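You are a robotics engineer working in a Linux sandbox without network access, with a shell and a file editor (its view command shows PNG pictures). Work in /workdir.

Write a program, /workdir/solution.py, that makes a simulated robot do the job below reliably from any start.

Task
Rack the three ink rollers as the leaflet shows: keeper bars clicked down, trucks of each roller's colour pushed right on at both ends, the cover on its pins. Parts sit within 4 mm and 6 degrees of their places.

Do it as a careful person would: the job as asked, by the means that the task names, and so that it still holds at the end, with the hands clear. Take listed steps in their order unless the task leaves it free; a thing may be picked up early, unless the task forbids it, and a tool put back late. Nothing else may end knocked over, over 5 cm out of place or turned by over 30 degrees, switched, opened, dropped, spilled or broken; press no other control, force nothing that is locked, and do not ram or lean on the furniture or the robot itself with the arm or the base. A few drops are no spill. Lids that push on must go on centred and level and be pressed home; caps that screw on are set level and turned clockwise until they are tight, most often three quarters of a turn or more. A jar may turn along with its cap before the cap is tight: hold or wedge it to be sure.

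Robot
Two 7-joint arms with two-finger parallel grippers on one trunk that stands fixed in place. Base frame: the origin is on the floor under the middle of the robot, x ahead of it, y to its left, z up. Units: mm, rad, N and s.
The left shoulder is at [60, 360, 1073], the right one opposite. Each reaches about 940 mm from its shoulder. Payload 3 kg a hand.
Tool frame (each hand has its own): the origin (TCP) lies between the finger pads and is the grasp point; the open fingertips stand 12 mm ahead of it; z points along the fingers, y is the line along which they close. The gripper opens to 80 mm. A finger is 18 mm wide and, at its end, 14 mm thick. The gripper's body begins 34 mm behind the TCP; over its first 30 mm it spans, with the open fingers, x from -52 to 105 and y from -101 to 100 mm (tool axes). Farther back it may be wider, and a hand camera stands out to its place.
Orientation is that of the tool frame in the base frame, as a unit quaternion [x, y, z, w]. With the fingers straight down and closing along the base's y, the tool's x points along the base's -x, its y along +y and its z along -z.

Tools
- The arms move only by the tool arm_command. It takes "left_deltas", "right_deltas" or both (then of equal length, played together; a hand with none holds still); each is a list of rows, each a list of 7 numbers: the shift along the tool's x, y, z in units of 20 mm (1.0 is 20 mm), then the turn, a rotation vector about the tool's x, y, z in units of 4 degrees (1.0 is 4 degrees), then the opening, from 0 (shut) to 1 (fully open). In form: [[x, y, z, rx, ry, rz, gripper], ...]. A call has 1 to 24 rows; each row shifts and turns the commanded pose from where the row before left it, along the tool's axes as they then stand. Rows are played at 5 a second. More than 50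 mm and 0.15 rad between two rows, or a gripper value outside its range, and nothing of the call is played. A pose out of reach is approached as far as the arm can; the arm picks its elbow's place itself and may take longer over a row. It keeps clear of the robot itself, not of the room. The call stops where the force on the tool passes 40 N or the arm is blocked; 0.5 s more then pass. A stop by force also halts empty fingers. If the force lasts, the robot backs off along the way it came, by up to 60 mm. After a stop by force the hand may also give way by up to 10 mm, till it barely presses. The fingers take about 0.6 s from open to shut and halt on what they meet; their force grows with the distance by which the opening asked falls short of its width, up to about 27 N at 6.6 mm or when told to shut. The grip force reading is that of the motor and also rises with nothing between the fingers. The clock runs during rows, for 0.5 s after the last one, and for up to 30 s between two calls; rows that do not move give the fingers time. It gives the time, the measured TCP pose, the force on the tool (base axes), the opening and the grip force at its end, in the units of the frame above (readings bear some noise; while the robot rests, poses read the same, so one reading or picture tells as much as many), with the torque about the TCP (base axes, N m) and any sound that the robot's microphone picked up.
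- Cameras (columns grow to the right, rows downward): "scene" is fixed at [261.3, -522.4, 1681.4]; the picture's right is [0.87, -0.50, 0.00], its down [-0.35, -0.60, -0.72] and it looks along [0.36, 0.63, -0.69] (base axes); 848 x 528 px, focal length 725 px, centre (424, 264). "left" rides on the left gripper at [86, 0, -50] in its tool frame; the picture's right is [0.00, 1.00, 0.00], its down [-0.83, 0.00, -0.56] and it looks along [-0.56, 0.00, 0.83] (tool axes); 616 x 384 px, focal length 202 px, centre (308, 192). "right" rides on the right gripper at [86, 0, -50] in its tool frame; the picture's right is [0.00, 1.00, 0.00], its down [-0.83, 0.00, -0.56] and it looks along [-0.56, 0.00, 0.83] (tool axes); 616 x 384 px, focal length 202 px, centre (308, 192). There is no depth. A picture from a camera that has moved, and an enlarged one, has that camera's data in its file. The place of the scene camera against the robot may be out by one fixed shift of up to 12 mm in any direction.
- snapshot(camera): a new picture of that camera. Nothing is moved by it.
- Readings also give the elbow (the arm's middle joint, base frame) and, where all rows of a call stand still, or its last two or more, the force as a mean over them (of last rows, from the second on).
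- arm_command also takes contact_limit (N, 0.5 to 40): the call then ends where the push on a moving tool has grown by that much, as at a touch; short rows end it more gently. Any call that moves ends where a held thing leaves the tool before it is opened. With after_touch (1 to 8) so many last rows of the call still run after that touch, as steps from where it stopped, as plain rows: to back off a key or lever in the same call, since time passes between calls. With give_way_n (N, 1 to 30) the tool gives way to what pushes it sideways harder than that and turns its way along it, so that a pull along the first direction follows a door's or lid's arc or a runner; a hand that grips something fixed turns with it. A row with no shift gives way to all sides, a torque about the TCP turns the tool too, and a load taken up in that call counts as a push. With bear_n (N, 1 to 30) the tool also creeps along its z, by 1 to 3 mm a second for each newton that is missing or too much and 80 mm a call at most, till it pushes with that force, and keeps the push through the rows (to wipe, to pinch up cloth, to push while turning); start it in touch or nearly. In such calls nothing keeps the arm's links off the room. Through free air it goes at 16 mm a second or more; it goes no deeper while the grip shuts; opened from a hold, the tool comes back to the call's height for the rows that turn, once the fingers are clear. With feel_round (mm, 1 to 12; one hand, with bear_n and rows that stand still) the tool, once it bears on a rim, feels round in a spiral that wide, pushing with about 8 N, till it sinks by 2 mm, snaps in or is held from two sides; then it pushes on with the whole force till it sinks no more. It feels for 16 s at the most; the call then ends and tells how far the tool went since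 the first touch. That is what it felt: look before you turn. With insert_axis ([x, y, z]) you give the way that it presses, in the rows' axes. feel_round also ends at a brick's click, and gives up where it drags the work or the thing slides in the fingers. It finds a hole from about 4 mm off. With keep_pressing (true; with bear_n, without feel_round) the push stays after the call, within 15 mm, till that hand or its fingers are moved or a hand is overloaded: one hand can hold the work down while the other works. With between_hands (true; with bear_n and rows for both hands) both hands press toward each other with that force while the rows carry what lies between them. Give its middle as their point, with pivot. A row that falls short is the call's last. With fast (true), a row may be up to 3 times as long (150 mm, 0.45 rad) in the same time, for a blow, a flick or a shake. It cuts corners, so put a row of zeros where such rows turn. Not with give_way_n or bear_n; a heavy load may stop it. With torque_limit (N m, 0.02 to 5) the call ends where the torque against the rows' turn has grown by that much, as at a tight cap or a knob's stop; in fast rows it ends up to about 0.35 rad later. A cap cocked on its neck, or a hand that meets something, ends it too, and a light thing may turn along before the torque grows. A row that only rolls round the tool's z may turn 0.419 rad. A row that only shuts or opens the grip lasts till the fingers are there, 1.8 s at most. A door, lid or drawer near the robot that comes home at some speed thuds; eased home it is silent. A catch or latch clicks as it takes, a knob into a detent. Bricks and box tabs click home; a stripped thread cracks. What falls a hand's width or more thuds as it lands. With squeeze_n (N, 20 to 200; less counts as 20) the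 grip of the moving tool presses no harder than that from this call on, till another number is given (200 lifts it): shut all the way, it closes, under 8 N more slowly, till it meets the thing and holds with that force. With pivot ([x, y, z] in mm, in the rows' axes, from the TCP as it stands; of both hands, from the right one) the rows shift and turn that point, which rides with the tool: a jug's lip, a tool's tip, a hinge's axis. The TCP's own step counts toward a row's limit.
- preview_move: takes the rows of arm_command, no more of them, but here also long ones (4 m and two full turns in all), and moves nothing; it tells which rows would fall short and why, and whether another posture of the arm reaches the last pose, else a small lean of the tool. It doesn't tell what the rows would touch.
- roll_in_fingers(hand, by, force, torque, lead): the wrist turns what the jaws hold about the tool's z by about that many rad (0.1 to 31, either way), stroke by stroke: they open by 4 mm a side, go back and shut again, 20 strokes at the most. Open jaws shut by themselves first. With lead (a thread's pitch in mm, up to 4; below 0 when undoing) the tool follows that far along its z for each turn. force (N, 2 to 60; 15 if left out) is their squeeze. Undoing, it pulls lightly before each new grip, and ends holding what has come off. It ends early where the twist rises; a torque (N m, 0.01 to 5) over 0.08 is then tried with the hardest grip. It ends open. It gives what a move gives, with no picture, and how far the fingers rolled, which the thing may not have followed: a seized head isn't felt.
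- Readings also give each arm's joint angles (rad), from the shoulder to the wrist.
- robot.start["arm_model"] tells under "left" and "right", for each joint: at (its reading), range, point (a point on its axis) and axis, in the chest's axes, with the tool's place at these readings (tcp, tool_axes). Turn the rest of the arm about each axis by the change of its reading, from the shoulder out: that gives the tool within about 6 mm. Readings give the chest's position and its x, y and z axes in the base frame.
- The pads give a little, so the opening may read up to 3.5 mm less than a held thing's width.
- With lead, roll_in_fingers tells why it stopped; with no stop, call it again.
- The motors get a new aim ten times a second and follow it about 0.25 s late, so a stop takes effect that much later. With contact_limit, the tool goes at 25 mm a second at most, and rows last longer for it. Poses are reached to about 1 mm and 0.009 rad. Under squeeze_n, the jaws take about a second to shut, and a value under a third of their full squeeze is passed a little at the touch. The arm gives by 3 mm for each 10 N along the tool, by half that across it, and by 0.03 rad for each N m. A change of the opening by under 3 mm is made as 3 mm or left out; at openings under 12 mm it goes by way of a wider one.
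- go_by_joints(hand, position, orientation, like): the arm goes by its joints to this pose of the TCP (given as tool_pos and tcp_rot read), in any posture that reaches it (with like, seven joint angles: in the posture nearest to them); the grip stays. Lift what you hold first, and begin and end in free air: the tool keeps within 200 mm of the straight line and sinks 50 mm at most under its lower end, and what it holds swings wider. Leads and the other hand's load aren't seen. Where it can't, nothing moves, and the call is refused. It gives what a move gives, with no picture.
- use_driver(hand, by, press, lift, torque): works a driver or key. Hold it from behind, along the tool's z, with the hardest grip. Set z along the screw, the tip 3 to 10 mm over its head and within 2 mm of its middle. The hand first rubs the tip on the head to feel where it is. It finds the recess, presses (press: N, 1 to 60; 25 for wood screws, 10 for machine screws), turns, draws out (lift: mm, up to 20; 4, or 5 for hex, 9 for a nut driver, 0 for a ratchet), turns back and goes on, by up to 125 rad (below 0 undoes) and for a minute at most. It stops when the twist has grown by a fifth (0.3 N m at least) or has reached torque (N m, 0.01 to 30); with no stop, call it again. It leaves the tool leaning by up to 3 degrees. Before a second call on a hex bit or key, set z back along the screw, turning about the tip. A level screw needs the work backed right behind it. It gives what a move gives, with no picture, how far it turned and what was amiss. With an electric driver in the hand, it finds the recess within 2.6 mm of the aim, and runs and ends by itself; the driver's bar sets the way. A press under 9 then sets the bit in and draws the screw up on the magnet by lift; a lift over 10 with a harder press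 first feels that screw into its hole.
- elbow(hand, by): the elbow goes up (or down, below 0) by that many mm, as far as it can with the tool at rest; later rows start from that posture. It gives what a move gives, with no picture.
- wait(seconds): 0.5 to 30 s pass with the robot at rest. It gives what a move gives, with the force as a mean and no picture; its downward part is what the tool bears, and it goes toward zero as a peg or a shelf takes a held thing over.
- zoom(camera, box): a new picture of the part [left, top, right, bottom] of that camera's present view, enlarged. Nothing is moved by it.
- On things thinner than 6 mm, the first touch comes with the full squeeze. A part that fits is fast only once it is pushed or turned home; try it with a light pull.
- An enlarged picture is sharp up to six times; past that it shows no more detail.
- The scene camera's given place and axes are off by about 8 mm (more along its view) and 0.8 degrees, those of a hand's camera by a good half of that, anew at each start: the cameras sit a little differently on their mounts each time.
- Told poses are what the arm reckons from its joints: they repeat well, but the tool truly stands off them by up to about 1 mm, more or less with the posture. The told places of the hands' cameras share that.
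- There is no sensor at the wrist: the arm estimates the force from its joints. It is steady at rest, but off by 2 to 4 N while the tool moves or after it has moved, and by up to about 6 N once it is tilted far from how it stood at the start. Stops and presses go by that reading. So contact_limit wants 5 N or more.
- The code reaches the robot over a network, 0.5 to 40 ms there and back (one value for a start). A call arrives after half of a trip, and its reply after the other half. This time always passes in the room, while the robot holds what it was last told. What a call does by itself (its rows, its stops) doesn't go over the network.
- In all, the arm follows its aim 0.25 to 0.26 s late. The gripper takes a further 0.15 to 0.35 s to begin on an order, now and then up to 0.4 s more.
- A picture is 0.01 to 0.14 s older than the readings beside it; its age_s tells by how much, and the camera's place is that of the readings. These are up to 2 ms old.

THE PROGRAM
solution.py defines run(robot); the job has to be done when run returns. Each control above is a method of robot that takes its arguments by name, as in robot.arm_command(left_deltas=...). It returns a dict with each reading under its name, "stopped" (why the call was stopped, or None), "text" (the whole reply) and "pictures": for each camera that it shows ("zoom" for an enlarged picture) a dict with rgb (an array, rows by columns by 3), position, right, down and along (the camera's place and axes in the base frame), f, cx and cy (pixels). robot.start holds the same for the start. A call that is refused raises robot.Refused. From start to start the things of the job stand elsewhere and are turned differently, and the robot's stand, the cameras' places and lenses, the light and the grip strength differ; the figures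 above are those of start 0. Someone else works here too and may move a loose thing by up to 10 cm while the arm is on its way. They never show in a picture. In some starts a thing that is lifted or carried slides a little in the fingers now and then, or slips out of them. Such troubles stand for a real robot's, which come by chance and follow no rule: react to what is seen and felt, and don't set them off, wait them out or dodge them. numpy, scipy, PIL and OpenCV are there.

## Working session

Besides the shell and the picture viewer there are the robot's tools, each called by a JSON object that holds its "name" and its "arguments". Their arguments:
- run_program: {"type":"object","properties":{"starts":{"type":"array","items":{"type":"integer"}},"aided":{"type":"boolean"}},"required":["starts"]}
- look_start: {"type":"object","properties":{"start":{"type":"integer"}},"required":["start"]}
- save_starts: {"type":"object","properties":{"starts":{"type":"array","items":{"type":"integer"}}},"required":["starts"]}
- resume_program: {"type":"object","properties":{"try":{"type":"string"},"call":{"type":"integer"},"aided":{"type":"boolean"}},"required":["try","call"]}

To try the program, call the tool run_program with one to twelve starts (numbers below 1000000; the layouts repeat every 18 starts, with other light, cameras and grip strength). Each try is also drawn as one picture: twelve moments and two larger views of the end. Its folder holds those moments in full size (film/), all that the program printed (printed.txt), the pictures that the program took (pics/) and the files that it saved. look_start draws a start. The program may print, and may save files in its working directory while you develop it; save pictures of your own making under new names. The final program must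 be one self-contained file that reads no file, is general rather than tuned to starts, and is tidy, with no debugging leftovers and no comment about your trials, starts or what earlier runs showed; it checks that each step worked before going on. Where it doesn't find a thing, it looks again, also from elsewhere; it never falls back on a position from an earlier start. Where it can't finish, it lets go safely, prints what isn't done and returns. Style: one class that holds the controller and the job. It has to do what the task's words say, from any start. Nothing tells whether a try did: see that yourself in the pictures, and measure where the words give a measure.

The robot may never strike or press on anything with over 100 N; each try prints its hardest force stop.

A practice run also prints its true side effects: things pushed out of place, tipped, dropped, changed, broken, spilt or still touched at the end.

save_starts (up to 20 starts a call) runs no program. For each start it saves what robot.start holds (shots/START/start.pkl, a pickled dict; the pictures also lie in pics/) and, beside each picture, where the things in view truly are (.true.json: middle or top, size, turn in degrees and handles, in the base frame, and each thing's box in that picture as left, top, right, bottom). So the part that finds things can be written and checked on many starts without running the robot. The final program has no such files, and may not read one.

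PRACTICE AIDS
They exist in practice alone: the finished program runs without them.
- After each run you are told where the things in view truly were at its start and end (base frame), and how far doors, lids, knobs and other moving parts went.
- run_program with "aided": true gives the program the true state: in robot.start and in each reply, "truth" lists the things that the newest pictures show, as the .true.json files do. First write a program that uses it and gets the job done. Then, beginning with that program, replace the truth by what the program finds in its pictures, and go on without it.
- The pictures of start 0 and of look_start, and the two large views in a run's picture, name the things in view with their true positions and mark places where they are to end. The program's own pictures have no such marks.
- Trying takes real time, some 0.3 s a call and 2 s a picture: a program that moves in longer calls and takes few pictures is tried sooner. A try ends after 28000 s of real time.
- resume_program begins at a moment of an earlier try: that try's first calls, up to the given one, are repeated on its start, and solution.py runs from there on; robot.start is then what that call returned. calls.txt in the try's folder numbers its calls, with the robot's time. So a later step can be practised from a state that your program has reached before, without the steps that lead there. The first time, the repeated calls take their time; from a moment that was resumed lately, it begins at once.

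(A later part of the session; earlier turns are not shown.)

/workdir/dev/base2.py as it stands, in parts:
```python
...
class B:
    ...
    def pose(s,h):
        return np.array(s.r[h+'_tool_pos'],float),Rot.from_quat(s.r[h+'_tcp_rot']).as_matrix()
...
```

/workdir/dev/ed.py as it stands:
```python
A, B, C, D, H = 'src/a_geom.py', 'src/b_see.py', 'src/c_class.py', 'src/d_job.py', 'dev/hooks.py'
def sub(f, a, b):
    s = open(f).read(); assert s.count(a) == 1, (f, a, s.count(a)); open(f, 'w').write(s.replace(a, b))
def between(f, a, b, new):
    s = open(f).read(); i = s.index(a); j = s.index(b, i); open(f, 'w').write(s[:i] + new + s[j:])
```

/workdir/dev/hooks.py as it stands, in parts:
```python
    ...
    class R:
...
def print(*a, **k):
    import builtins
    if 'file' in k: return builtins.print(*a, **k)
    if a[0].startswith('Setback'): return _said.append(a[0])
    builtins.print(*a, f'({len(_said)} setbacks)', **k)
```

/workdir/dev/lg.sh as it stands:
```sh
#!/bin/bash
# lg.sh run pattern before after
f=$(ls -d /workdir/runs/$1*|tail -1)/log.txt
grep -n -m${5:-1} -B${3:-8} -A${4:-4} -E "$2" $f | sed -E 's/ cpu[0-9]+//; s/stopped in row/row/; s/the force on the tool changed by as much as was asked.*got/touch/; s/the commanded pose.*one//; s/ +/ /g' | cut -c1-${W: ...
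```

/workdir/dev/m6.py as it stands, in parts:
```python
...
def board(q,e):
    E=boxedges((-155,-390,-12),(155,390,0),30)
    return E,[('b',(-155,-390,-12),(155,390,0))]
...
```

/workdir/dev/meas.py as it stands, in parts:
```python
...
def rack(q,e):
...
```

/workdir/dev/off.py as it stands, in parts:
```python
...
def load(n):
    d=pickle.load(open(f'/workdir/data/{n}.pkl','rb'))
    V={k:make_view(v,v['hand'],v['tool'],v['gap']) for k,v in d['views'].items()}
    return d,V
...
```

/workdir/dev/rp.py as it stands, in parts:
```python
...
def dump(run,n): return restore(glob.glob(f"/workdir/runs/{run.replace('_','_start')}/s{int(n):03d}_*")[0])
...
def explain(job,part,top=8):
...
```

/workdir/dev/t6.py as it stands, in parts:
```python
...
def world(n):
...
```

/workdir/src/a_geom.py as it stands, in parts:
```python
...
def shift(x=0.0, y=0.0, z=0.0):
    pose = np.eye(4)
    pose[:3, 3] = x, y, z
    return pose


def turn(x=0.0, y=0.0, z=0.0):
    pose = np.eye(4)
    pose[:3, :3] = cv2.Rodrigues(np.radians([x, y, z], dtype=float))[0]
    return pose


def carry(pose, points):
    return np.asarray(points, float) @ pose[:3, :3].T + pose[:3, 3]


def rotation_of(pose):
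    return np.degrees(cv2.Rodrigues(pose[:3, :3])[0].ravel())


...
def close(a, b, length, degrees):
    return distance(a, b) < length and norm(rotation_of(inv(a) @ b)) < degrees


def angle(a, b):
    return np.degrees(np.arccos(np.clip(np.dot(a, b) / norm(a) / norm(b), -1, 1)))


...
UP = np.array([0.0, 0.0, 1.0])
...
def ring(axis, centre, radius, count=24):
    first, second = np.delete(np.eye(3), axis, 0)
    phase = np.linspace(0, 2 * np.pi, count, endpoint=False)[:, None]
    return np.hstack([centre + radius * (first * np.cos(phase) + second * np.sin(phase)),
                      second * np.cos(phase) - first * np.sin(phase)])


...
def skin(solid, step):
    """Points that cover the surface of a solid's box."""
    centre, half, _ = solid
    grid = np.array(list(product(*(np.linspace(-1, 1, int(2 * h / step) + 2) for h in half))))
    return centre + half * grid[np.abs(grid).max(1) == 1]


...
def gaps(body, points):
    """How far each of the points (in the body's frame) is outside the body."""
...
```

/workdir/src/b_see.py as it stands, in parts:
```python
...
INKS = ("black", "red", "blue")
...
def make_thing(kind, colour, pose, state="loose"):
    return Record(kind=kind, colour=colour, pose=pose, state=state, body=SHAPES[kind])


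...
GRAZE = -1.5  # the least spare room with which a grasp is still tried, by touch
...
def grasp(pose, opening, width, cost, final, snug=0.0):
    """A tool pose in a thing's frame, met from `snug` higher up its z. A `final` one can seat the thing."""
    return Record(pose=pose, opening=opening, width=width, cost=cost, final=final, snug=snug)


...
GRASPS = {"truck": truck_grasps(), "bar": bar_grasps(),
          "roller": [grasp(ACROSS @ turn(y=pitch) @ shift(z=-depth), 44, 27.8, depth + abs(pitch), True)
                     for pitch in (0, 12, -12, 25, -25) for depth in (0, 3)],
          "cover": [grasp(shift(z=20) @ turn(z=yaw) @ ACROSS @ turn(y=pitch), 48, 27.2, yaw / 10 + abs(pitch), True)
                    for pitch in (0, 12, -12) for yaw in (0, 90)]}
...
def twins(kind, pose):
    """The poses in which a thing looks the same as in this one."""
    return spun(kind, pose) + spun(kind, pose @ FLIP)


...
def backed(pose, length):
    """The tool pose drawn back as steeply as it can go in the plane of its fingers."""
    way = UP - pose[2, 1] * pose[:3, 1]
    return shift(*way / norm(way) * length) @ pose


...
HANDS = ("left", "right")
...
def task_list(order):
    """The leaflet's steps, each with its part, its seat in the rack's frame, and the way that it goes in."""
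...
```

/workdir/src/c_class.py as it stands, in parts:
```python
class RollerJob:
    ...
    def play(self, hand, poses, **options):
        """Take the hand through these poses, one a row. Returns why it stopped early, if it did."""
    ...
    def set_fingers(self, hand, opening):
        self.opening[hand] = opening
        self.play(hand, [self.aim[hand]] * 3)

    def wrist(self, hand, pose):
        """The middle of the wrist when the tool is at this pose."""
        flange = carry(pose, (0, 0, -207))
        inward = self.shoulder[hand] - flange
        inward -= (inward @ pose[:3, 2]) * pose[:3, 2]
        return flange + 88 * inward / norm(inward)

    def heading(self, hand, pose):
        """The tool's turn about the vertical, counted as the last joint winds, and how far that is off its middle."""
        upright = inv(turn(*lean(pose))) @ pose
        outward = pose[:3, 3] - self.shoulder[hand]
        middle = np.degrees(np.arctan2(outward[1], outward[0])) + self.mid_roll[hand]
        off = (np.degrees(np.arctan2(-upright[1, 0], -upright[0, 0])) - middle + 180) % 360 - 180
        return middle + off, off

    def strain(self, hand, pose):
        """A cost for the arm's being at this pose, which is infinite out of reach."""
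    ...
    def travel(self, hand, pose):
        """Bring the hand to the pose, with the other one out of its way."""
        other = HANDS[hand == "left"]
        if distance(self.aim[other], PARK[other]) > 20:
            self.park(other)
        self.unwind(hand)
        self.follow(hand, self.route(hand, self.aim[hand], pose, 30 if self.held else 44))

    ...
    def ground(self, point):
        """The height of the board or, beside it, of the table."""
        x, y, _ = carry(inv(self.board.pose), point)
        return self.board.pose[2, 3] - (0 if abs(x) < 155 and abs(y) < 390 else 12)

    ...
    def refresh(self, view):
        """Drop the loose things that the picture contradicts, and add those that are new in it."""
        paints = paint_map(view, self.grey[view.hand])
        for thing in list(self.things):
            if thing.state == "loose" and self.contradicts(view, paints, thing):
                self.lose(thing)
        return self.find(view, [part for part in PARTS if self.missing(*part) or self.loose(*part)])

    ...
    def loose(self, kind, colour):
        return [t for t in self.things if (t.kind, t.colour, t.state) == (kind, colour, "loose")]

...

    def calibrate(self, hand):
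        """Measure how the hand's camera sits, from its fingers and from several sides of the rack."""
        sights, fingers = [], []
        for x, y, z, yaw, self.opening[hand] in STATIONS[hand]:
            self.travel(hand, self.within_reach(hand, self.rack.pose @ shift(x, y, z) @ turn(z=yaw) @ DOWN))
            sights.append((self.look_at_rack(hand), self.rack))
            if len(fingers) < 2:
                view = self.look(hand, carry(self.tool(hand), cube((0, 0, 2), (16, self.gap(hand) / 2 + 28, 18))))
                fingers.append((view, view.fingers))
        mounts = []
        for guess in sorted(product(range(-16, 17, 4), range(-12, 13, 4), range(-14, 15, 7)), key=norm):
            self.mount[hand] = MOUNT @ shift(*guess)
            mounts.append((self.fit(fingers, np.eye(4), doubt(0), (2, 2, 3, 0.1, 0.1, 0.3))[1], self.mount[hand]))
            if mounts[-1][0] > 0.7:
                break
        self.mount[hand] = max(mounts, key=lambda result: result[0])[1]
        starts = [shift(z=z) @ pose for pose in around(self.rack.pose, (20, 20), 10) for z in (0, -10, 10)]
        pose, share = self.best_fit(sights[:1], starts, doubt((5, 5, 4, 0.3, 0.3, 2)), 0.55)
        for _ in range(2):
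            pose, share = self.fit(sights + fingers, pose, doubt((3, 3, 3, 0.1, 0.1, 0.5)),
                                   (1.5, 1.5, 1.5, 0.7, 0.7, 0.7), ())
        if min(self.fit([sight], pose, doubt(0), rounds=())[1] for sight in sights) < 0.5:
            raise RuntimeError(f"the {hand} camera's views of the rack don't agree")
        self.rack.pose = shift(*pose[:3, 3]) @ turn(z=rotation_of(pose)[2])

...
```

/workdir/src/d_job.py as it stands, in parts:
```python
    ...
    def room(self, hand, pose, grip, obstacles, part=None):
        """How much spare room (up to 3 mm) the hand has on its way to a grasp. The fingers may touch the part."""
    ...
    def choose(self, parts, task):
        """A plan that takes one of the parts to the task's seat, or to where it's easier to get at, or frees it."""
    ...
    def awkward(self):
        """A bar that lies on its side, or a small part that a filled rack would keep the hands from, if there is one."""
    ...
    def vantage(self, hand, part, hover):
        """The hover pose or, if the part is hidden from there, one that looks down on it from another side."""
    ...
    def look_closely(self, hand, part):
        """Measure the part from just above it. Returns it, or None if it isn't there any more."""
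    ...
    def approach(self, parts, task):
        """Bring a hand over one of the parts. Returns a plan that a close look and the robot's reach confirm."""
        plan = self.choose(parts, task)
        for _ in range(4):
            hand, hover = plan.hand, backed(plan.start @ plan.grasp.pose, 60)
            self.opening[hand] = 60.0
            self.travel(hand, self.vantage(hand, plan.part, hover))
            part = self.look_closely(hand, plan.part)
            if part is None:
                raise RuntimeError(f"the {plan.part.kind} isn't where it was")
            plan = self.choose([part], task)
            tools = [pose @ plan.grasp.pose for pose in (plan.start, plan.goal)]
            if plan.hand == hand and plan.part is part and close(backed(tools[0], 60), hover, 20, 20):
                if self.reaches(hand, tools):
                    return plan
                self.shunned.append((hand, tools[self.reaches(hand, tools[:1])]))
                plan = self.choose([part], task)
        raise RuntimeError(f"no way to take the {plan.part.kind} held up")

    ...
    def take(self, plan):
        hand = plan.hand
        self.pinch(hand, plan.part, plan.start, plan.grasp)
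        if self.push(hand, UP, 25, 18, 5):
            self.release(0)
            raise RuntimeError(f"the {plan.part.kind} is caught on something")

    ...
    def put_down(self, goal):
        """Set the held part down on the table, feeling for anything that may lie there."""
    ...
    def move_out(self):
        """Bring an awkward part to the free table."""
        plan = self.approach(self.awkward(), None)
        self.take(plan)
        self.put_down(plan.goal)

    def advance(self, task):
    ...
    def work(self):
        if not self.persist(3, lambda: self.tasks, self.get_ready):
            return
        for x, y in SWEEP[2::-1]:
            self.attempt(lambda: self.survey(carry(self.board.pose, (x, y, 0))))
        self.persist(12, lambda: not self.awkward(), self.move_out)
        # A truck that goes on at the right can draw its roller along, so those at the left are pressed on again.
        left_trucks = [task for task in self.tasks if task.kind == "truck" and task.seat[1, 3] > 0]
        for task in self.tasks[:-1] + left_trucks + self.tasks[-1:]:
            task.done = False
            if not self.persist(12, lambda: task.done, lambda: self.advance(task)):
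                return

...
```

View /workdir/tmp/a.png

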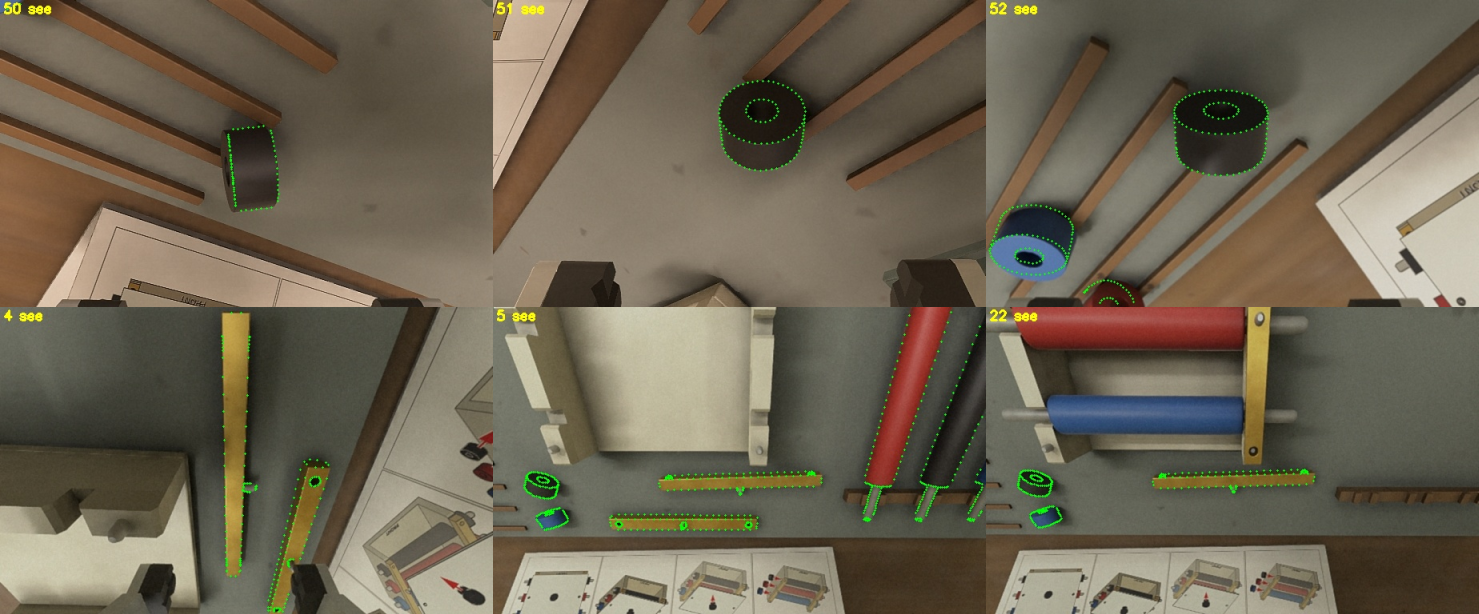

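```bash
cd /workdir; export OMP_NUM_THREADS=1; cat dev/off.py | head -30; cat > /tmp/e1.py <<'E'
exec(open('/workdir/dev/rp.py').read())
for n in (5,23):
    job,v=dump('024_101',n)
    if not [t for t in job.loose('bar','brass') if t.pose[2,2]<.7]: job.refresh(v)
    b=[t for t in job.loose('bar','brass') if t.pose[2,2]<.7][0]
    print(np.round(b.pose,2)); explain(job,b,12)
    for gi in range(14):
        g=GRASPS['bar'][gi]
        for h in HANDS:
            for p in twins('bar',b.pose):
                t=p@g.pose
                if angle(-UP,t[:3,2])<47: print(gi,h,round(norm(job.wrist(h,t)-job.shoulder[h])),round(job.heading(h,t)[1]),round(angle(-UP,t[:3,2])),job.strain(h,t),[(round(job.room(h,p,g,[o],b),1),o.kind) for o in job.things if job.room(h,p,g,[o],b)<3])
E
python3 /tmp/e1.py; W=200 dev/lg.sh 024_start90 'passed its limit' 4 3;  W=200 dev/lg.sh 024_start91 'passed its limit' 4 3; W=200 dev/lg.sh 021_start70 'passed its limit' 4 3; W=200 dev/lg.sh 022_start73 'passed its limit' 4 3
```

```text
import pickle,sys,time,glob
exec(''.join(open(f).read() for f in sorted(glob.glob('/workdir/src/*.py'))))
np.set_printoptions(precision=2,suppress=True,linewidth=200)
def load(n):
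    d=pickle.load(open(f'/workdir/data/{n}.pkl','rb'))
    V={k:make_view(v,v['hand'],v['tool'],v['gap']) for k,v in d['views'].items()}
    return d,V
def thing(kind,pose,colour=None): return Record(kind=kind,body=SHAPES[kind],pose=pose,colour=colour,state='loose')
def six(T): return np.r_[T[:3,3],rotation_of(T)]
def draw(job,pairs,cols=3,s=1.0):
    ims={}
    for v,t in pairs:
        im=ims.setdefault(id(v),cv2.resize(v.rgb.astype('u1'),None,fx=s,fy=s))
        for u in job.trace(v,t,t.pose).spots: cv2.circle(im,(int((u[0]+.5)*s),int((u[1]+.5)*s)),1,(0,255,0),-1)
    ims=list(ims.values())
    while len(ims)%cols:ims.append(ims[0]*0)
    cv2.imwrite('/workdir/tmp/a.png',np.vstack([np.hstack(ims[i:i+cols]) for i in range(0,len(ims),cols)])[...,::-1])
CAL=pickle.load(open('/workdir/data/cal.pkl','rb'))
def setup(n):
    d,V=load(n); job=RollerJob.__new__(RollerJob); job.mount=dict(CAL[n]); job.things=[]; return d,V,job
import os;DEBUG=os.environ.get('D')
[[  0.01  -0.03   1.   719.33]
 [  0.     1.     0.03 227.47]
 [ -1.     0.     0.01 758.72]
 [  0.     0.     0.     1.  ]]
86 rests
room 3.0 floor strain 5.0 tilt 0 yaw 92 g38 left goal 85.0
room 3.0 floor strain 5.0 tilt 0 yaw 92 g39 left goal 85.0
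room 3.0 floor strain 0.1 tilt 0 yaw -88 g42 left goal 85.0
room 3.0 floor strain 0.1 tilt 0 yaw -88 g43 left goal 85.0
room 3.0 floor strain 5.0 tilt 20 yaw -88 g44 left goal 90.0
room 3.0 floor strain 5.0 tilt 20 yaw -88 g45 left goal 90.0
room 2.4 pale rack strain 2.4 tilt 10 yaw 2 g9 left goal 90.5
room -3.7 pale leaflet strain 2.4 tilt 10 yaw -178 g8 left goal 37.9
room -4.6 pale rack strain 0.1 tilt 0 yaw 2 g11 left goal 88.0
room -5.9 pale rack strain 2.6 tilt 10 yaw 2 g13 left goal 90.5
room -7.3 pale rack strain 0.1 tilt 0 yaw -178 g10 left goal 85.0
room -8.7 pale rack strain 5.0 tilt 20 yaw -88 g36 left goal 90.0
8 left 648 -122 10 2.4105711051988705 [(np.float64(-3.7), 'leaflet')]
8 right 846 96 10 inf [(np.float64(-3.7), 'leaflet')]
9 left 648 58 10 2.4105711051988705 [(np.float64(2.4), 'rack')]
9 right 846 -84 10 inf [(np.float64(2.4), 'rack')]
10 left 612 -122 0 0.08983364663623199 [(np.float64(-7.3), 'rack')]
10 right 816 96 0 inf [(np.float64(-7.3), 'rack')]
11 left 612 58 0 0.08983364663623199 [(np.float64(-4.6), 'rack')]
11 right 816 -84 0 inf [(np.float64(-4.6), 'rack')]
12 left 582 -122 10 2.5894566400581414 [(np.float64(-9.2), 'rack')]
12 right 792 96 10 inf [(np.float64(-9.2), 'rack')]
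13 left 582 58 10 2.5894566400581414 [(np.float64(-5.9), 'rack')]
13 right 792 -84 10 inf [(np.float64(-5.9), 'rack')]
[[  0.01  -0.03   1.   719.35]
 [  0.     1.     0.03 227.93]
 [ -1.     0.     0.01 758.79]
 [  0.     0.     0.     1.  ]]
126 rests
room -3.7 pale leaflet strain 2.4 tilt 10 yaw -178 g8 left goal 37.9
room -4.2 brass bar strain 2.4 tilt 10 yaw 2 g9 left goal 90.5
room -7.6 pale rack strain 0.1 tilt 0 yaw -178 g10 left goal 85.0
room -8.4 pale rack strain 2.6 tilt 10 yaw -178 g12 left goal 87.5
room -8.6 blue roller strain 0.1 tilt 0 yaw 2 g11 left goal 88.0
room -13.4 blue roller strain 2.6 tilt 10 yaw 2 g13 left goal 90.5
room -13.8 blue roller strain 4.4 tilt 0 yaw 92 g30 left goal 85.0
room -13.8 blue roller strain 4.4 tilt 0 yaw 92 g31 left goal 85.0
room -13.8 blue roller strain 0.1 tilt 0 yaw -88 g34 left goal 85.0
room -13.8 blue roller strain 0.1 tilt 0 yaw -88 g35 left goal 85.0
room -14.4 blue roller strain 5.0 tilt 20 yaw -88 g36 left goal 90.0
room -14.4 blue roller strain 5.0 tilt 20 yaw -88 g37 left goal 90.0
8 left 648 -122 10 2.425244679312511 [(np.float64(-3.7), 'leaflet')]
8 right 846 96 10 inf [(np.float64(-3.7), 'leaflet')]
9 left 648 58 10 2.425244679312511 [(np.float64(2.2), 'rack'), (np.float64(-4.2), 'bar')]
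9 right 846 -84 10 inf [(np.float64(2.2), 'rack'), (np.float64(-4.2), 'bar')]
10 left 612 -122 0 0.07482667732184836 [(np.float64(-7.6), 'rack'), (np.float64(-5.7), 'bar')]
10 right 817 96 0 inf [(np.float64(-7.6), 'rack'), (np.float64(-5.7), 'bar')]
11 left 612 58 0 0.07482667732184836 [(np.float64(-4.8), 'rack'), (np.float64(-7.3), 'bar'), (np.float64(-8.6), 'roller')]
11 right 817 -84 0 inf [(np.float64(-4.8), 'rack'), (np.float64(-7.3), 'bar'), (np.float64(-8.6), 'roller')]
12 left 582 -122 10 2.5747594252617607 [(np.float64(-8.4), 'rack'), (np.float64(-6.6), 'bar')]
12 right 792 96 10 inf [(np.float64(-8.4), 'rack'), (np.float64(-6.6), 'bar')]
13 left 582 58 10 2.574759425261769 [(np.float64(-6.8), 'rack'), (np.float64(-6.9), 'bar'), (np.float64(0.4), 'roller'), (np.float64(-13.4), 'roller')]
13 right 792 -84 10 inf [(np.float64(-6.8), 'rack'), (np.float64(-6.9), 'bar'), (np.float64(0.4), 'roller'), (np.float64(-13.4), 'roller')]
104-[547s] offset 45 0.82 [-0.1 0.7 -0.7 -0.4 -0. 0.6] err[ 0.3 -0.5 0.2]
105-[549s] plan red truck right final cost 19.8 g5 [ 823. -123.7 771.7] yaw 90 tilt 15 [652.2 104.2 813.6] yaw 90 tilt 16
106-[552s] see 46
107-[552s] plan red truck right final cost 17.2 g3 [ 825.2 -122. 770.6] yaw 91 tilt 11 [652.2 105.6 813.1] yaw 90 tilt 8
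108:[562s] ! row 2 (right hand): the force on the tool passed its limit at 40 N (the readings are from after the stop); 
109-[563s] pinched 26.7
110-[568s] held 47 0.94 [ 0.4 0. -3.1 0. 1. 0.1] err[-0.3 -0.9 0.1]
111-[568s] rack 48 0.66 moved 1.0 err[ 0.6 -0.6 0.1]
69-[348s] offset 29 0.70 [ 0.3 0.7 -0.6 0.2 0. -0.2] err[-0.3 0.2 0.6]
70-[350s] plan red truck left final cost 9.4 g3 [721.4 -58.9 770.4] yaw -92 tilt 13 [602.4 314.1 813.4] yaw -90 tilt 8
71-[354s] see 30
72-[354s] plan red truck left final cost 7.6 g3 [721. -58.2 771.2] yaw -91 tilt 11 [602.4 314.1 813.4] yaw -90 tilt 8
73:[364s] ! row 2 (left hand): the force on the tool passed its limit at 40 N (the readings are from after the stop); 
74-[365s] pinched 27.0
75-[373s] held 31 0.93 [ 0.7 0. -0.4 0. 0.7 0.5] err[ 0.1 -0. 0.3]
76-[373s] rack 32 0.65 moved 0.6 err[0.5 0.1 0.1]
100-[512s] offset 45 0.61 [ 0.5 -0.2 -0.7 -0.7 -0. 0.1] err[-0.3 0.2 0.1]
101-[513s] plan red truck right final cost 20.4 g5 [ 824.7 -123.2 771.1] yaw 90 tilt 16 [654.2 104.4 813.6] yaw 90 tilt 16
102-[516s] see 46
103-[516s] plan red truck right final cost 19.0 g3 [ 826.2 -120.8 771.2] yaw 91 tilt 12 [654.2 105.8 813. ] yaw 90 tilt 8
104:[522s] ! row 1 (right hand): the force on the tool passed its limit at 40 N (the readings are from after the stop); 
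105-[524s] pinched 27.0
106-[529s] held 47 1.00 [ 1.2 -0. -0.2 -0. -0. -0.1] err[ 0.1 -0.8 0.4]
107-[529s] rack 48 0.69 moved 0.5 err[-0.2 -0. 0.9]
143-[585s] plan brass bar left stage cost 46.8 g8 [369.3 259.7 753.9] yaw -0 tilt 10 [393.1 537.2 766.5] yaw -90 tilt 45
144-[592s] joints left [-0.8 -0.1 1.1 2.7 0.2 0.5 0.1]
145-[592s] see 52
146-[592s] plan brass bar left stage cost 44.1 g8 [369.5 259.6 753.3] yaw -0 tilt 10 [393.1 537.2 766.5] yaw -90 tilt 45
147:[603s] ! row 4 (left hand): the force on the tool passed its limit at 44 N (the readings are from after the stop); 
148-[606s] pinched 5.0
149-[610s] unwound [-0.2 -0.5 0.5 2.6 0.3 1. 0.1]
150-[622s] ! row 9 (left hand): touch None
```

```bash
cd /workdir; cat dev/t15.py; cat dev/t11.py; grep -n "share" src/*.py | head -30
```

```text
# random scatter stress test of the planner
exec(open('dev/t6.py').read().split("if __name__")[0])
WORLD={}
def scatter(seed):
    rng=np.random.default_rng(seed); n=[20,23,27,28,30,32,33][seed%7]
    if n not in WORLD: WORLD[n]=world(n)
    d,V,job=WORLD[n]; R=job.rack.pose; job.shunned=[]; job.clues=[]; job.tasks=task_list(INKS)
    old=[make_thing(*w) for w in pickle.load(open(f'data/w{n}.pkl','rb'))[2:]]
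    job.things=[job.rack,job.board]+[t for t in old if t.kind in('leaflet','roller','cover')]
    tr=[make_thing('truck',c,R@shift(x,y,14)) for c,x,y in(('black',120,-225),('black',173,-275),('red',120,-275),('red',173,-325),('blue',120,-325),('blue',173,-225))]
    br=[make_thing('bar','brass',R@shift(x)) for x in(130,175)]
    job.things+=tr+br
    def free(t):
        P=carry(t.pose,np.vstack([skin(s,4) for s in t.body.solids]) if t.kind=='bar' else np.vstack([ring(1,(0,y,0),13.9)[:,:3] for y in(-7,0,7)]))
        return all(gaps(o.body,carry(inv(o.pose),P)).min()>(-1.5 if o.kind=='board' else .5) for o in job.things if o is not t)
    for t in list(rng.permutation(tr)[:rng.integers(1,4)])+list(rng.permutation(br)[:rng.integers(0,3)]):
        home=t.pose
        for _ in range(100):
            if t.kind=='truck':
                t.pose=R@shift(rng.uniform(70,188),rng.uniform(-290,-100))@turn(z=rng.uniform(0,360))@(shift(z=14) if rng.random()>float(os.environ.get('FLAT',.1)) else shift(z=7)@turn(x=90))
            else: t.pose=R@shift(rng.uniform(105,185),rng.uniform(-40,90))@turn(z=rng.normal()*9)@[np.eye(4),shift(-6,0,7)@turn(y=90),shift(6,0,7)@turn(y=-90)][rng.choice(3,p=[.2,.4,.4])]
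            if free(t): break
        else: t.pose=home
    return job
def desc(job,t):
    p=inv(job.rack.pose)@t.pose
    return f"{t.kind}({p[0,3]:.0f},{p[1,3]:.0f} ax{np.degrees(np.arctan2(p[1,1],p[0,1]))%180:.0f} "+(f"pin{p[:3,2].round().astype(int)})" if t.kind=='bar' else 'flat)' if abs(p[2,1])>.7 else ')')
def simulate(job):
    out=[];moves=[0]
    def do(parts,task):
        try: r=job.choose(parts,task)
        except RuntimeError as e: out.append('FAIL '+desc(job,parts[0])); job.things+=parts; return None
        r.part.pose=r.goal; moves[0]+=1
        if r.part.kind=='bar' and r.goal[2,2]>.7 and not r.final: r.part.pose=shift(*r.goal[:2,3],740)@turn(z=np.degrees(np.arctan2(r.goal[1,1],r.goal[0,1]))-90)
        if r.final: r.part.state='seated'; task.thing=r.part
        return r
    for _ in range(10):
        A=job.awkward()
        if not A or not do(A[:1],None): break
    out.append('|')
    for task in job.tasks:
        for _ in range(6):
            if not task.thing and not do(job.loose(task.kind,task.colour),task): break
        if not task.thing: out.append('UNDONE '+task.name); break
    return out,moves[0]
if __name__=='__main__':
    for seed in map(int,sys.argv[1:]):
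        job=scatter(seed); t0=time.time(); out,m=simulate(job)
        print(seed,f'x{job.rack.pose[0,3]:.0f}',round(time.time()-t0),m,*out,flush=True)
exec(open('dev/t6.py').read().split("if __name__")[0])
noise=float(os.environ.get('N',0)); rng=np.random.default_rng(int(os.environ.get('S',0)))
for n in map(int,sys.argv[1:] or range(18,36)):
    d,V,job=world(n); job.things=[job.rack,job.board]+[make_thing(*w) for w in pickle.load(open(f'data/w{n}.pkl','rb'))[2:]]
    for t in job.things[3:]: t.pose=nudged(t.pose,noise*rng.normal(size=6)*[1,1,.5,0,0,2 if t.kind=='truck' else .3])
    out=[];t0=time.time()
    def do(parts,task):
        try: r=job.choose(parts,task)
        except RuntimeError as e: out.append('FAIL '+parts[0].colour+' '+parts[0].kind); return None
        tl=[p@r.grasp.pose for p in(r.start,r.goal)]
        if r.cost>30 or '-v' in os.environ.get('V',''): out.append(f"{r.part.colour} {r.part.kind} {r.hand[0]} {'F' if r.final else 'S'} c{r.cost:.0f} g{[g is r.grasp for g in GRASPS[r.part.kind]].index(True)} t{angle(-UP,tl[0][:3,2]):.0f}/{angle(-UP,tl[1][:3,2]):.0f} y{job.heading(r.hand,tl[0])[0]:.0f}/{job.heading(r.hand,tl[1])[0]:.0f};")
        r.part.pose=r.goal
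        if r.part.kind=='bar' and r.goal[2,2]>.7 and not r.final: r.part.pose=shift(*r.goal[:2,3],740)@turn(z=np.degrees(np.arctan2(r.goal[1,1],r.goal[0,1]))-90)
        if r.final:
            r.part.state='seated'; task.thing=r.part
            if task.kind=='truck' and min(job.easiest(h,ASTRIDE,job.seats(task),np.inf,job.things,r.part)[0] for h in HANDS)>14: out.append('ASTRIDE?')
        return r
    for _ in range(8):
        A=job.awkward()
        if not A: out.append('|'); break
        do(A[:1],None)
    for task in job.tasks:
        for _ in range(4):
            if not task.thing and job.loose(task.kind,task.colour): do(job.loose(task.kind,task.colour),task)
    print(n,round(time.time()-t0,1),'UNDONE' if not all(t.thing for t in job.tasks) else '',*out,flush=True)
src/a_geom.py:53:def blend(start, end, share):
src/a_geom.py:54:    pose = start @ turn(*share * rotation_of(inv(start) @ end))
src/a_geom.py:55:    pose[:3, 3] = (1 - share) * start[:3, 3] + share * end[:3, 3]
src/b_see.py:228:    return [blend(start, end, share) for share in np.linspace(0, 1, int(np.ceil(count)) + 1)[1:]]
src/c_class.py:135:        for share in np.linspace(0, 1, count + 1)[1:]:
src/c_class.py:136:            *leaning, heading = first + share * (last - first)
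src/c_class.py:137:            place = [np.interp(share * marks[-1], marks, values) for values in way.T]
src/c_class.py:532:        pose, share = self.best_fit(sights[:1], starts, doubt((5, 5, 4, 0.3, 0.3, 2)), 0.55)
src/c_class.py:534:            pose, share = self.fit(sights + fingers, pose, doubt((3, 3, 3, 0.1, 0.1, 0.5)),
src/c_class.py:542:        board.pose, share = self.best_fit([(view, board)], around(self.rack.pose @ shift(45), (100, 100), 20),
src/c_class.py:544:        if share < 0.5:
src/c_class.py:563:            leaflet.pose, share = self.best_fit([(view, leaflet)], starts, doubt((8, 12, 3, 0.2, 3, 1.5)), 0.8)
src/c_class.py:566:            if share > 0.6 and order:
```

View /workdir/runs/024_start97/film.png

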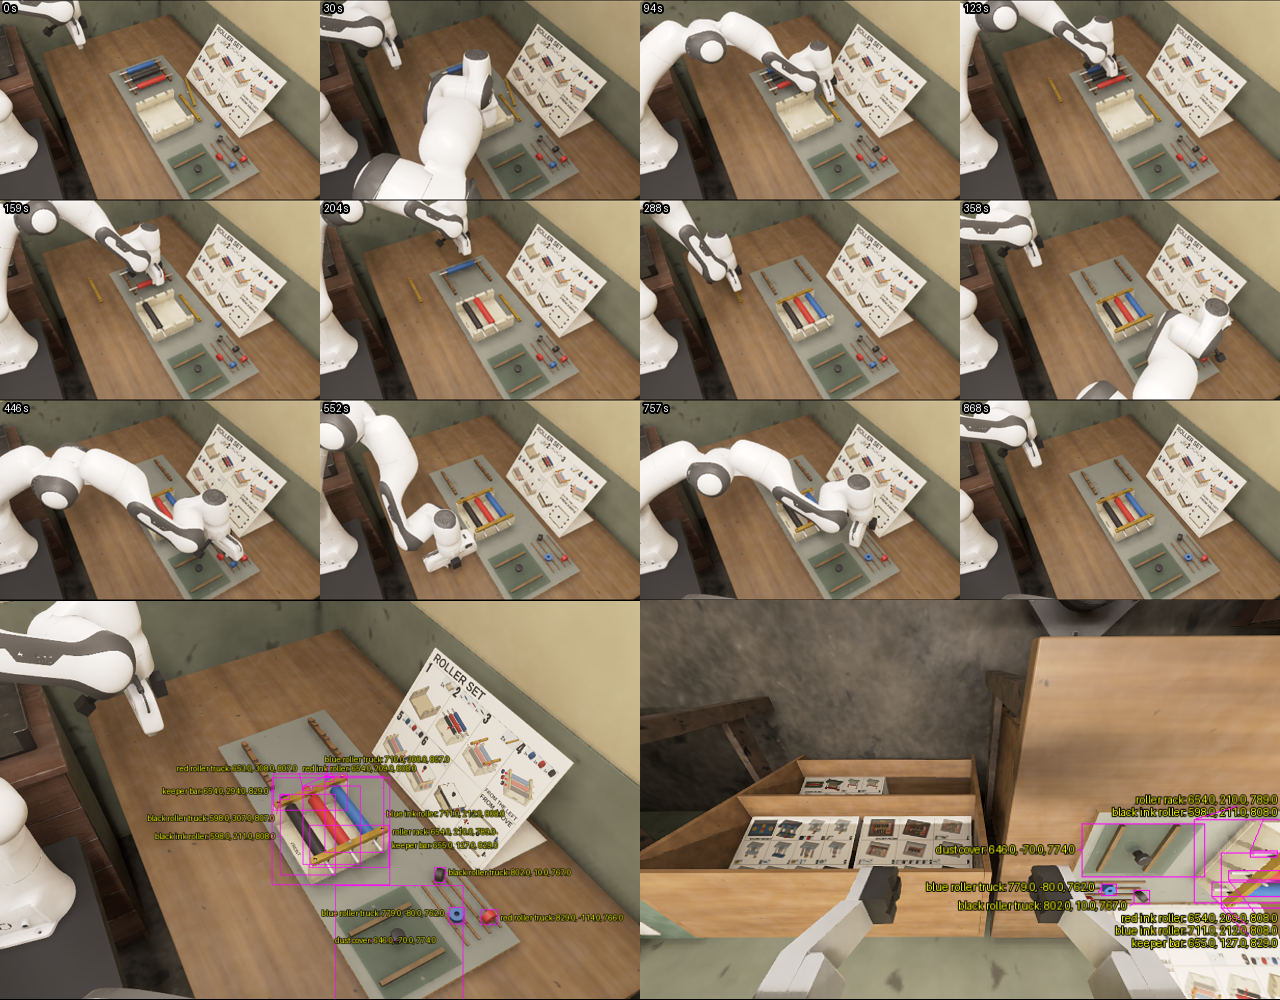

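```bash
cd /workdir; export OMP_NUM_THREADS=1; cat > /tmp/e.py <<'E'
exec(open('dev/ed.py').read())
s=open(C).read()
i=s.index('def calibrate'); s=s[:i]+s[i:].replace('share','score'); open(C,'w').write(s)
sub(C,'''        self.opening[hand] = opening
        self.play(hand, [self.aim[hand]] * 3)
''','''        """Open or shut the fingers, and once more if that has pushed the hand aside."""
        self.opening[hand] = opening
        if self.play(hand, [self.aim[hand]] * 3):
            self.play(hand, [self.aim[hand]] * 3)
''')
between(D,'''        for _ in range(4):
            hand, hover = plan.hand''','''            tools = [pose @ plan''','''        for looks in range(4):
            hand, hover = plan.hand, backed(plan.start @ plan.grasp.pose, 60)
            self.opening[hand] = 60.0
            self.travel(hand, self.vantage(hand, plan.part, hover))
            part = self.look_closely(hand, plan.part)
            if part is None:
                raise RuntimeError(f"the {plan.part.kind} isn't where it was")
            start = min(twins(part.kind, part.pose), key=lambda pose: norm(rotation_of(inv(pose) @ plan.start)))
            spare = self.room(hand, start, plan.grasp, self.things, part)
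            if looks and close(start, plan.start, 5, 10) and spare > GRAZE:
                plan.part, plan.start = part, start
            else:
                plan = self.choose([part], task)
''')
sub(D,'''        plan = self.approach(self.awkward(), None)
        self.take(plan)
        self.put_down(plan.goal)
''','''        parts = self.awkward()
        if parts:
            plan = self.approach(parts, None)
            self.take(plan)
            self.put_down(plan.goal)
''')
sub(D,'lambda: not self.awkward(), self.move_out','lambda: not (self.held or self.mislaid or self.awkward()), self.move_out')
E
python3 /tmp/e.py; cat > dev/t18.py <<'E'
# map of resting poses without a plan, per kind, at the stage when the kind is handled
exec(open('dev/t6.py').read().split("if __name__")[0])
WORLD={}
def case(kind,seed):
    rng=np.random.default_rng(seed); n=[20,23,27,28,30,32,33][seed%7]
    if n not in WORLD: WORLD[n]=world(n)
    d,V,job=WORLD[n]; R=job.rack.pose; job.shunned=[]; job.clues=[]; job.mislaid=[]; job.tasks=task_list(INKS)
    old=[make_thing(*w) for w in pickle.load(open(f'data/w{n}.pkl','rb'))[2:]]
    job.things=[job.rack,job.board]+[t for t in old if t.kind in('leaflet','cover')]
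    k={'roller':rng.integers(0,3),'bar':rng.integers(3,5),'truck':rng.integers(5,11),'cover':11}[kind]
    for t in job.tasks[:k]: t.thing=make_thing(t.kind,t.colour,R@t.seat,'seated'); job.things.append(t.thing)
    task=job.tasks[k]
    if kind=='roller': job.things+=[t for t in old if t.kind=='roller' and INKS.index(t.colour)>k]+[make_thing('bar','brass',R@shift(x)) for x in(130,175)]
    if k==3: job.things.append(make_thing('bar','brass',R@shift(175)))
    if kind=='cover': job.things=[t for t in job.things if t.kind!='cover']
    t=make_thing(kind,task.colour,None)
    P0=np.vstack([skin(s,4) if not s[2].any() else np.vstack([ring(s[2].argmin(),s[0]+f*s[1]*(1-s[2]),(s[1]*s[2]).max(),12)[:,:3] for f in np.linspace(-1,1,int(s[1].max()/2)+2)]) for s in t.body.solids])
    while 1:
        x,y=rng.uniform(-220,240),rng.uniform(-260,260)
        yaw=rng.uniform(0,360) if kind=='truck' or rng.random()<.4 else rng.choice([0,90,180,270])+rng.normal()*8
        rest={'truck':[shift(z=14),shift(z=7)@turn(x=90)],'roller':[shift(z=14)],'cover':[np.eye(4)],'bar':[np.eye(4),shift(-6,0,7)@turn(y=90),shift(6,0,7)@turn(y=-90)]}[kind]
        t.pose=R@shift(x,y)@turn(z=yaw)@rest[rng.integers(len(rest))]
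        t.pose[2,3]+=job.ground(t.pose[:3,3])-job.board.pose[2,3]
        P=carry(t.pose,P0)
        if all(gaps(o.body,carry(inv(o.pose),P)).min()>(-1 if o.kind=='board' else .5) for o in job.things): break
    job.things.append(t); return job,task,t
def desc(job,t):
    p=inv(job.rack.pose)@t.pose
    return f"{t.kind}({p[0,3]:.0f},{p[1,3]:.0f} ax{np.degrees(np.arctan2(p[1,1],p[0,1]))%180:.0f} "+(f"pin{p[:3,2].round().astype(int)})" if t.kind=='bar' else 'flat)' if abs(p[2,1])>.7 else ')')
if __name__=='__main__':
    kind=sys.argv[1]; bad=0; N=range(int(sys.argv[2]),int(sys.argv[3]))
    for seed in N:
        job,task,t=case(kind,seed)
        try: job.choose([t],task)
        except RuntimeError: bad+=1; print(seed,f'x{job.rack.pose[0,3]:.0f}',task.name,desc(job,t),flush=True)
    print(kind,bad,'of',len(N))
E
(timeout 550 python3 dev/t18.py roller 0 100; timeout 250 python3 dev/t18.py cover 0 40) > tmp/r1.txt & (timeout 280 python3 dev/t18.py bar 0 100;  timeout 280 python3 dev/t18.py truck 0 150) > tmp/r2.txt; wait; cat tmp/r1.txt tmp/r2.txt
```

```text
5 x602 the blue roller roller(80,-138 ax13 )
6 x602 the red roller roller(-156,-31 ax93 )
8 x602 the blue roller roller(-73,150 ax178 )
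9 x602 the red roller roller(57,144 ax176 )
18 x602 the blue roller roller(-162,66 ax91 )
19 x602 the red roller roller(-9,144 ax168 )
20 x602 the blue roller roller(151,163 ax29 )
24 x602 the red roller roller(11,-152 ax10 )
25 x602 the red roller roller(-153,22 ax86 )
29 x602 the blue roller roller(70,-163 ax3 )
cover 0 of 40
3 x602 the left keeper bar bar(-2,148 ax165 pin[ 0 -1  0])
4 x602 the right keeper bar bar(-24,156 ax18 pin[ 0 -1  0])
9 x602 the right keeper bar bar(58,150 ax176 pin[ 0 -1  0])
11 x602 the left keeper bar bar(-134,-80 ax85 pin[1 0 0])
27 x602 the right keeper bar bar(-134,-107 ax86 pin[1 0 0])
30 x602 the left keeper bar bar(189,-57 ax93 pin[1 0 0])
35 x652 the left keeper bar bar(204,232 ax90 pin[1 0 0])
41 x602 the right keeper bar bar(-68,-136 ax12 pin[0 1 0])
55 x602 the right keeper bar bar(222,-224 ax94 pin[-1  0  0])
61 x602 the left keeper bar bar(88,103 ax171 pin[0 1 0])
83 x602 the left keeper bar bar(69,-100 ax179 pin[0 0 1])
95 x602 the right keeper bar bar(-90,140 ax26 pin[ 0 -1  0])
bar 12 of 100
4 x602 the right blue truck truck(229,-218 ax129 flat)
5 x602 the left black truck truck(17,-111 ax109 flat)
32 x602 the right blue truck truck(227,243 ax152 flat)
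38 x602 the left red truck truck(111,70 ax66 )
67 x602 the right black truck truck(16,-105 ax125 )
114 x602 the right blue truck truck(-21,106 ax129 )
truck 6 of 150Traceback (most recent call last):
  File "/workdir/dev/t18.py", line 34, in <module>
    try: job.choose([t],task)
         ~~~~~~~~~~^^^^^^^^^^
  File "<string>", line 1219, in choose
  File "<string>", line 1210, in make_way
  File "<string>", line 1197, in rests
KeyError: 'rack'
```

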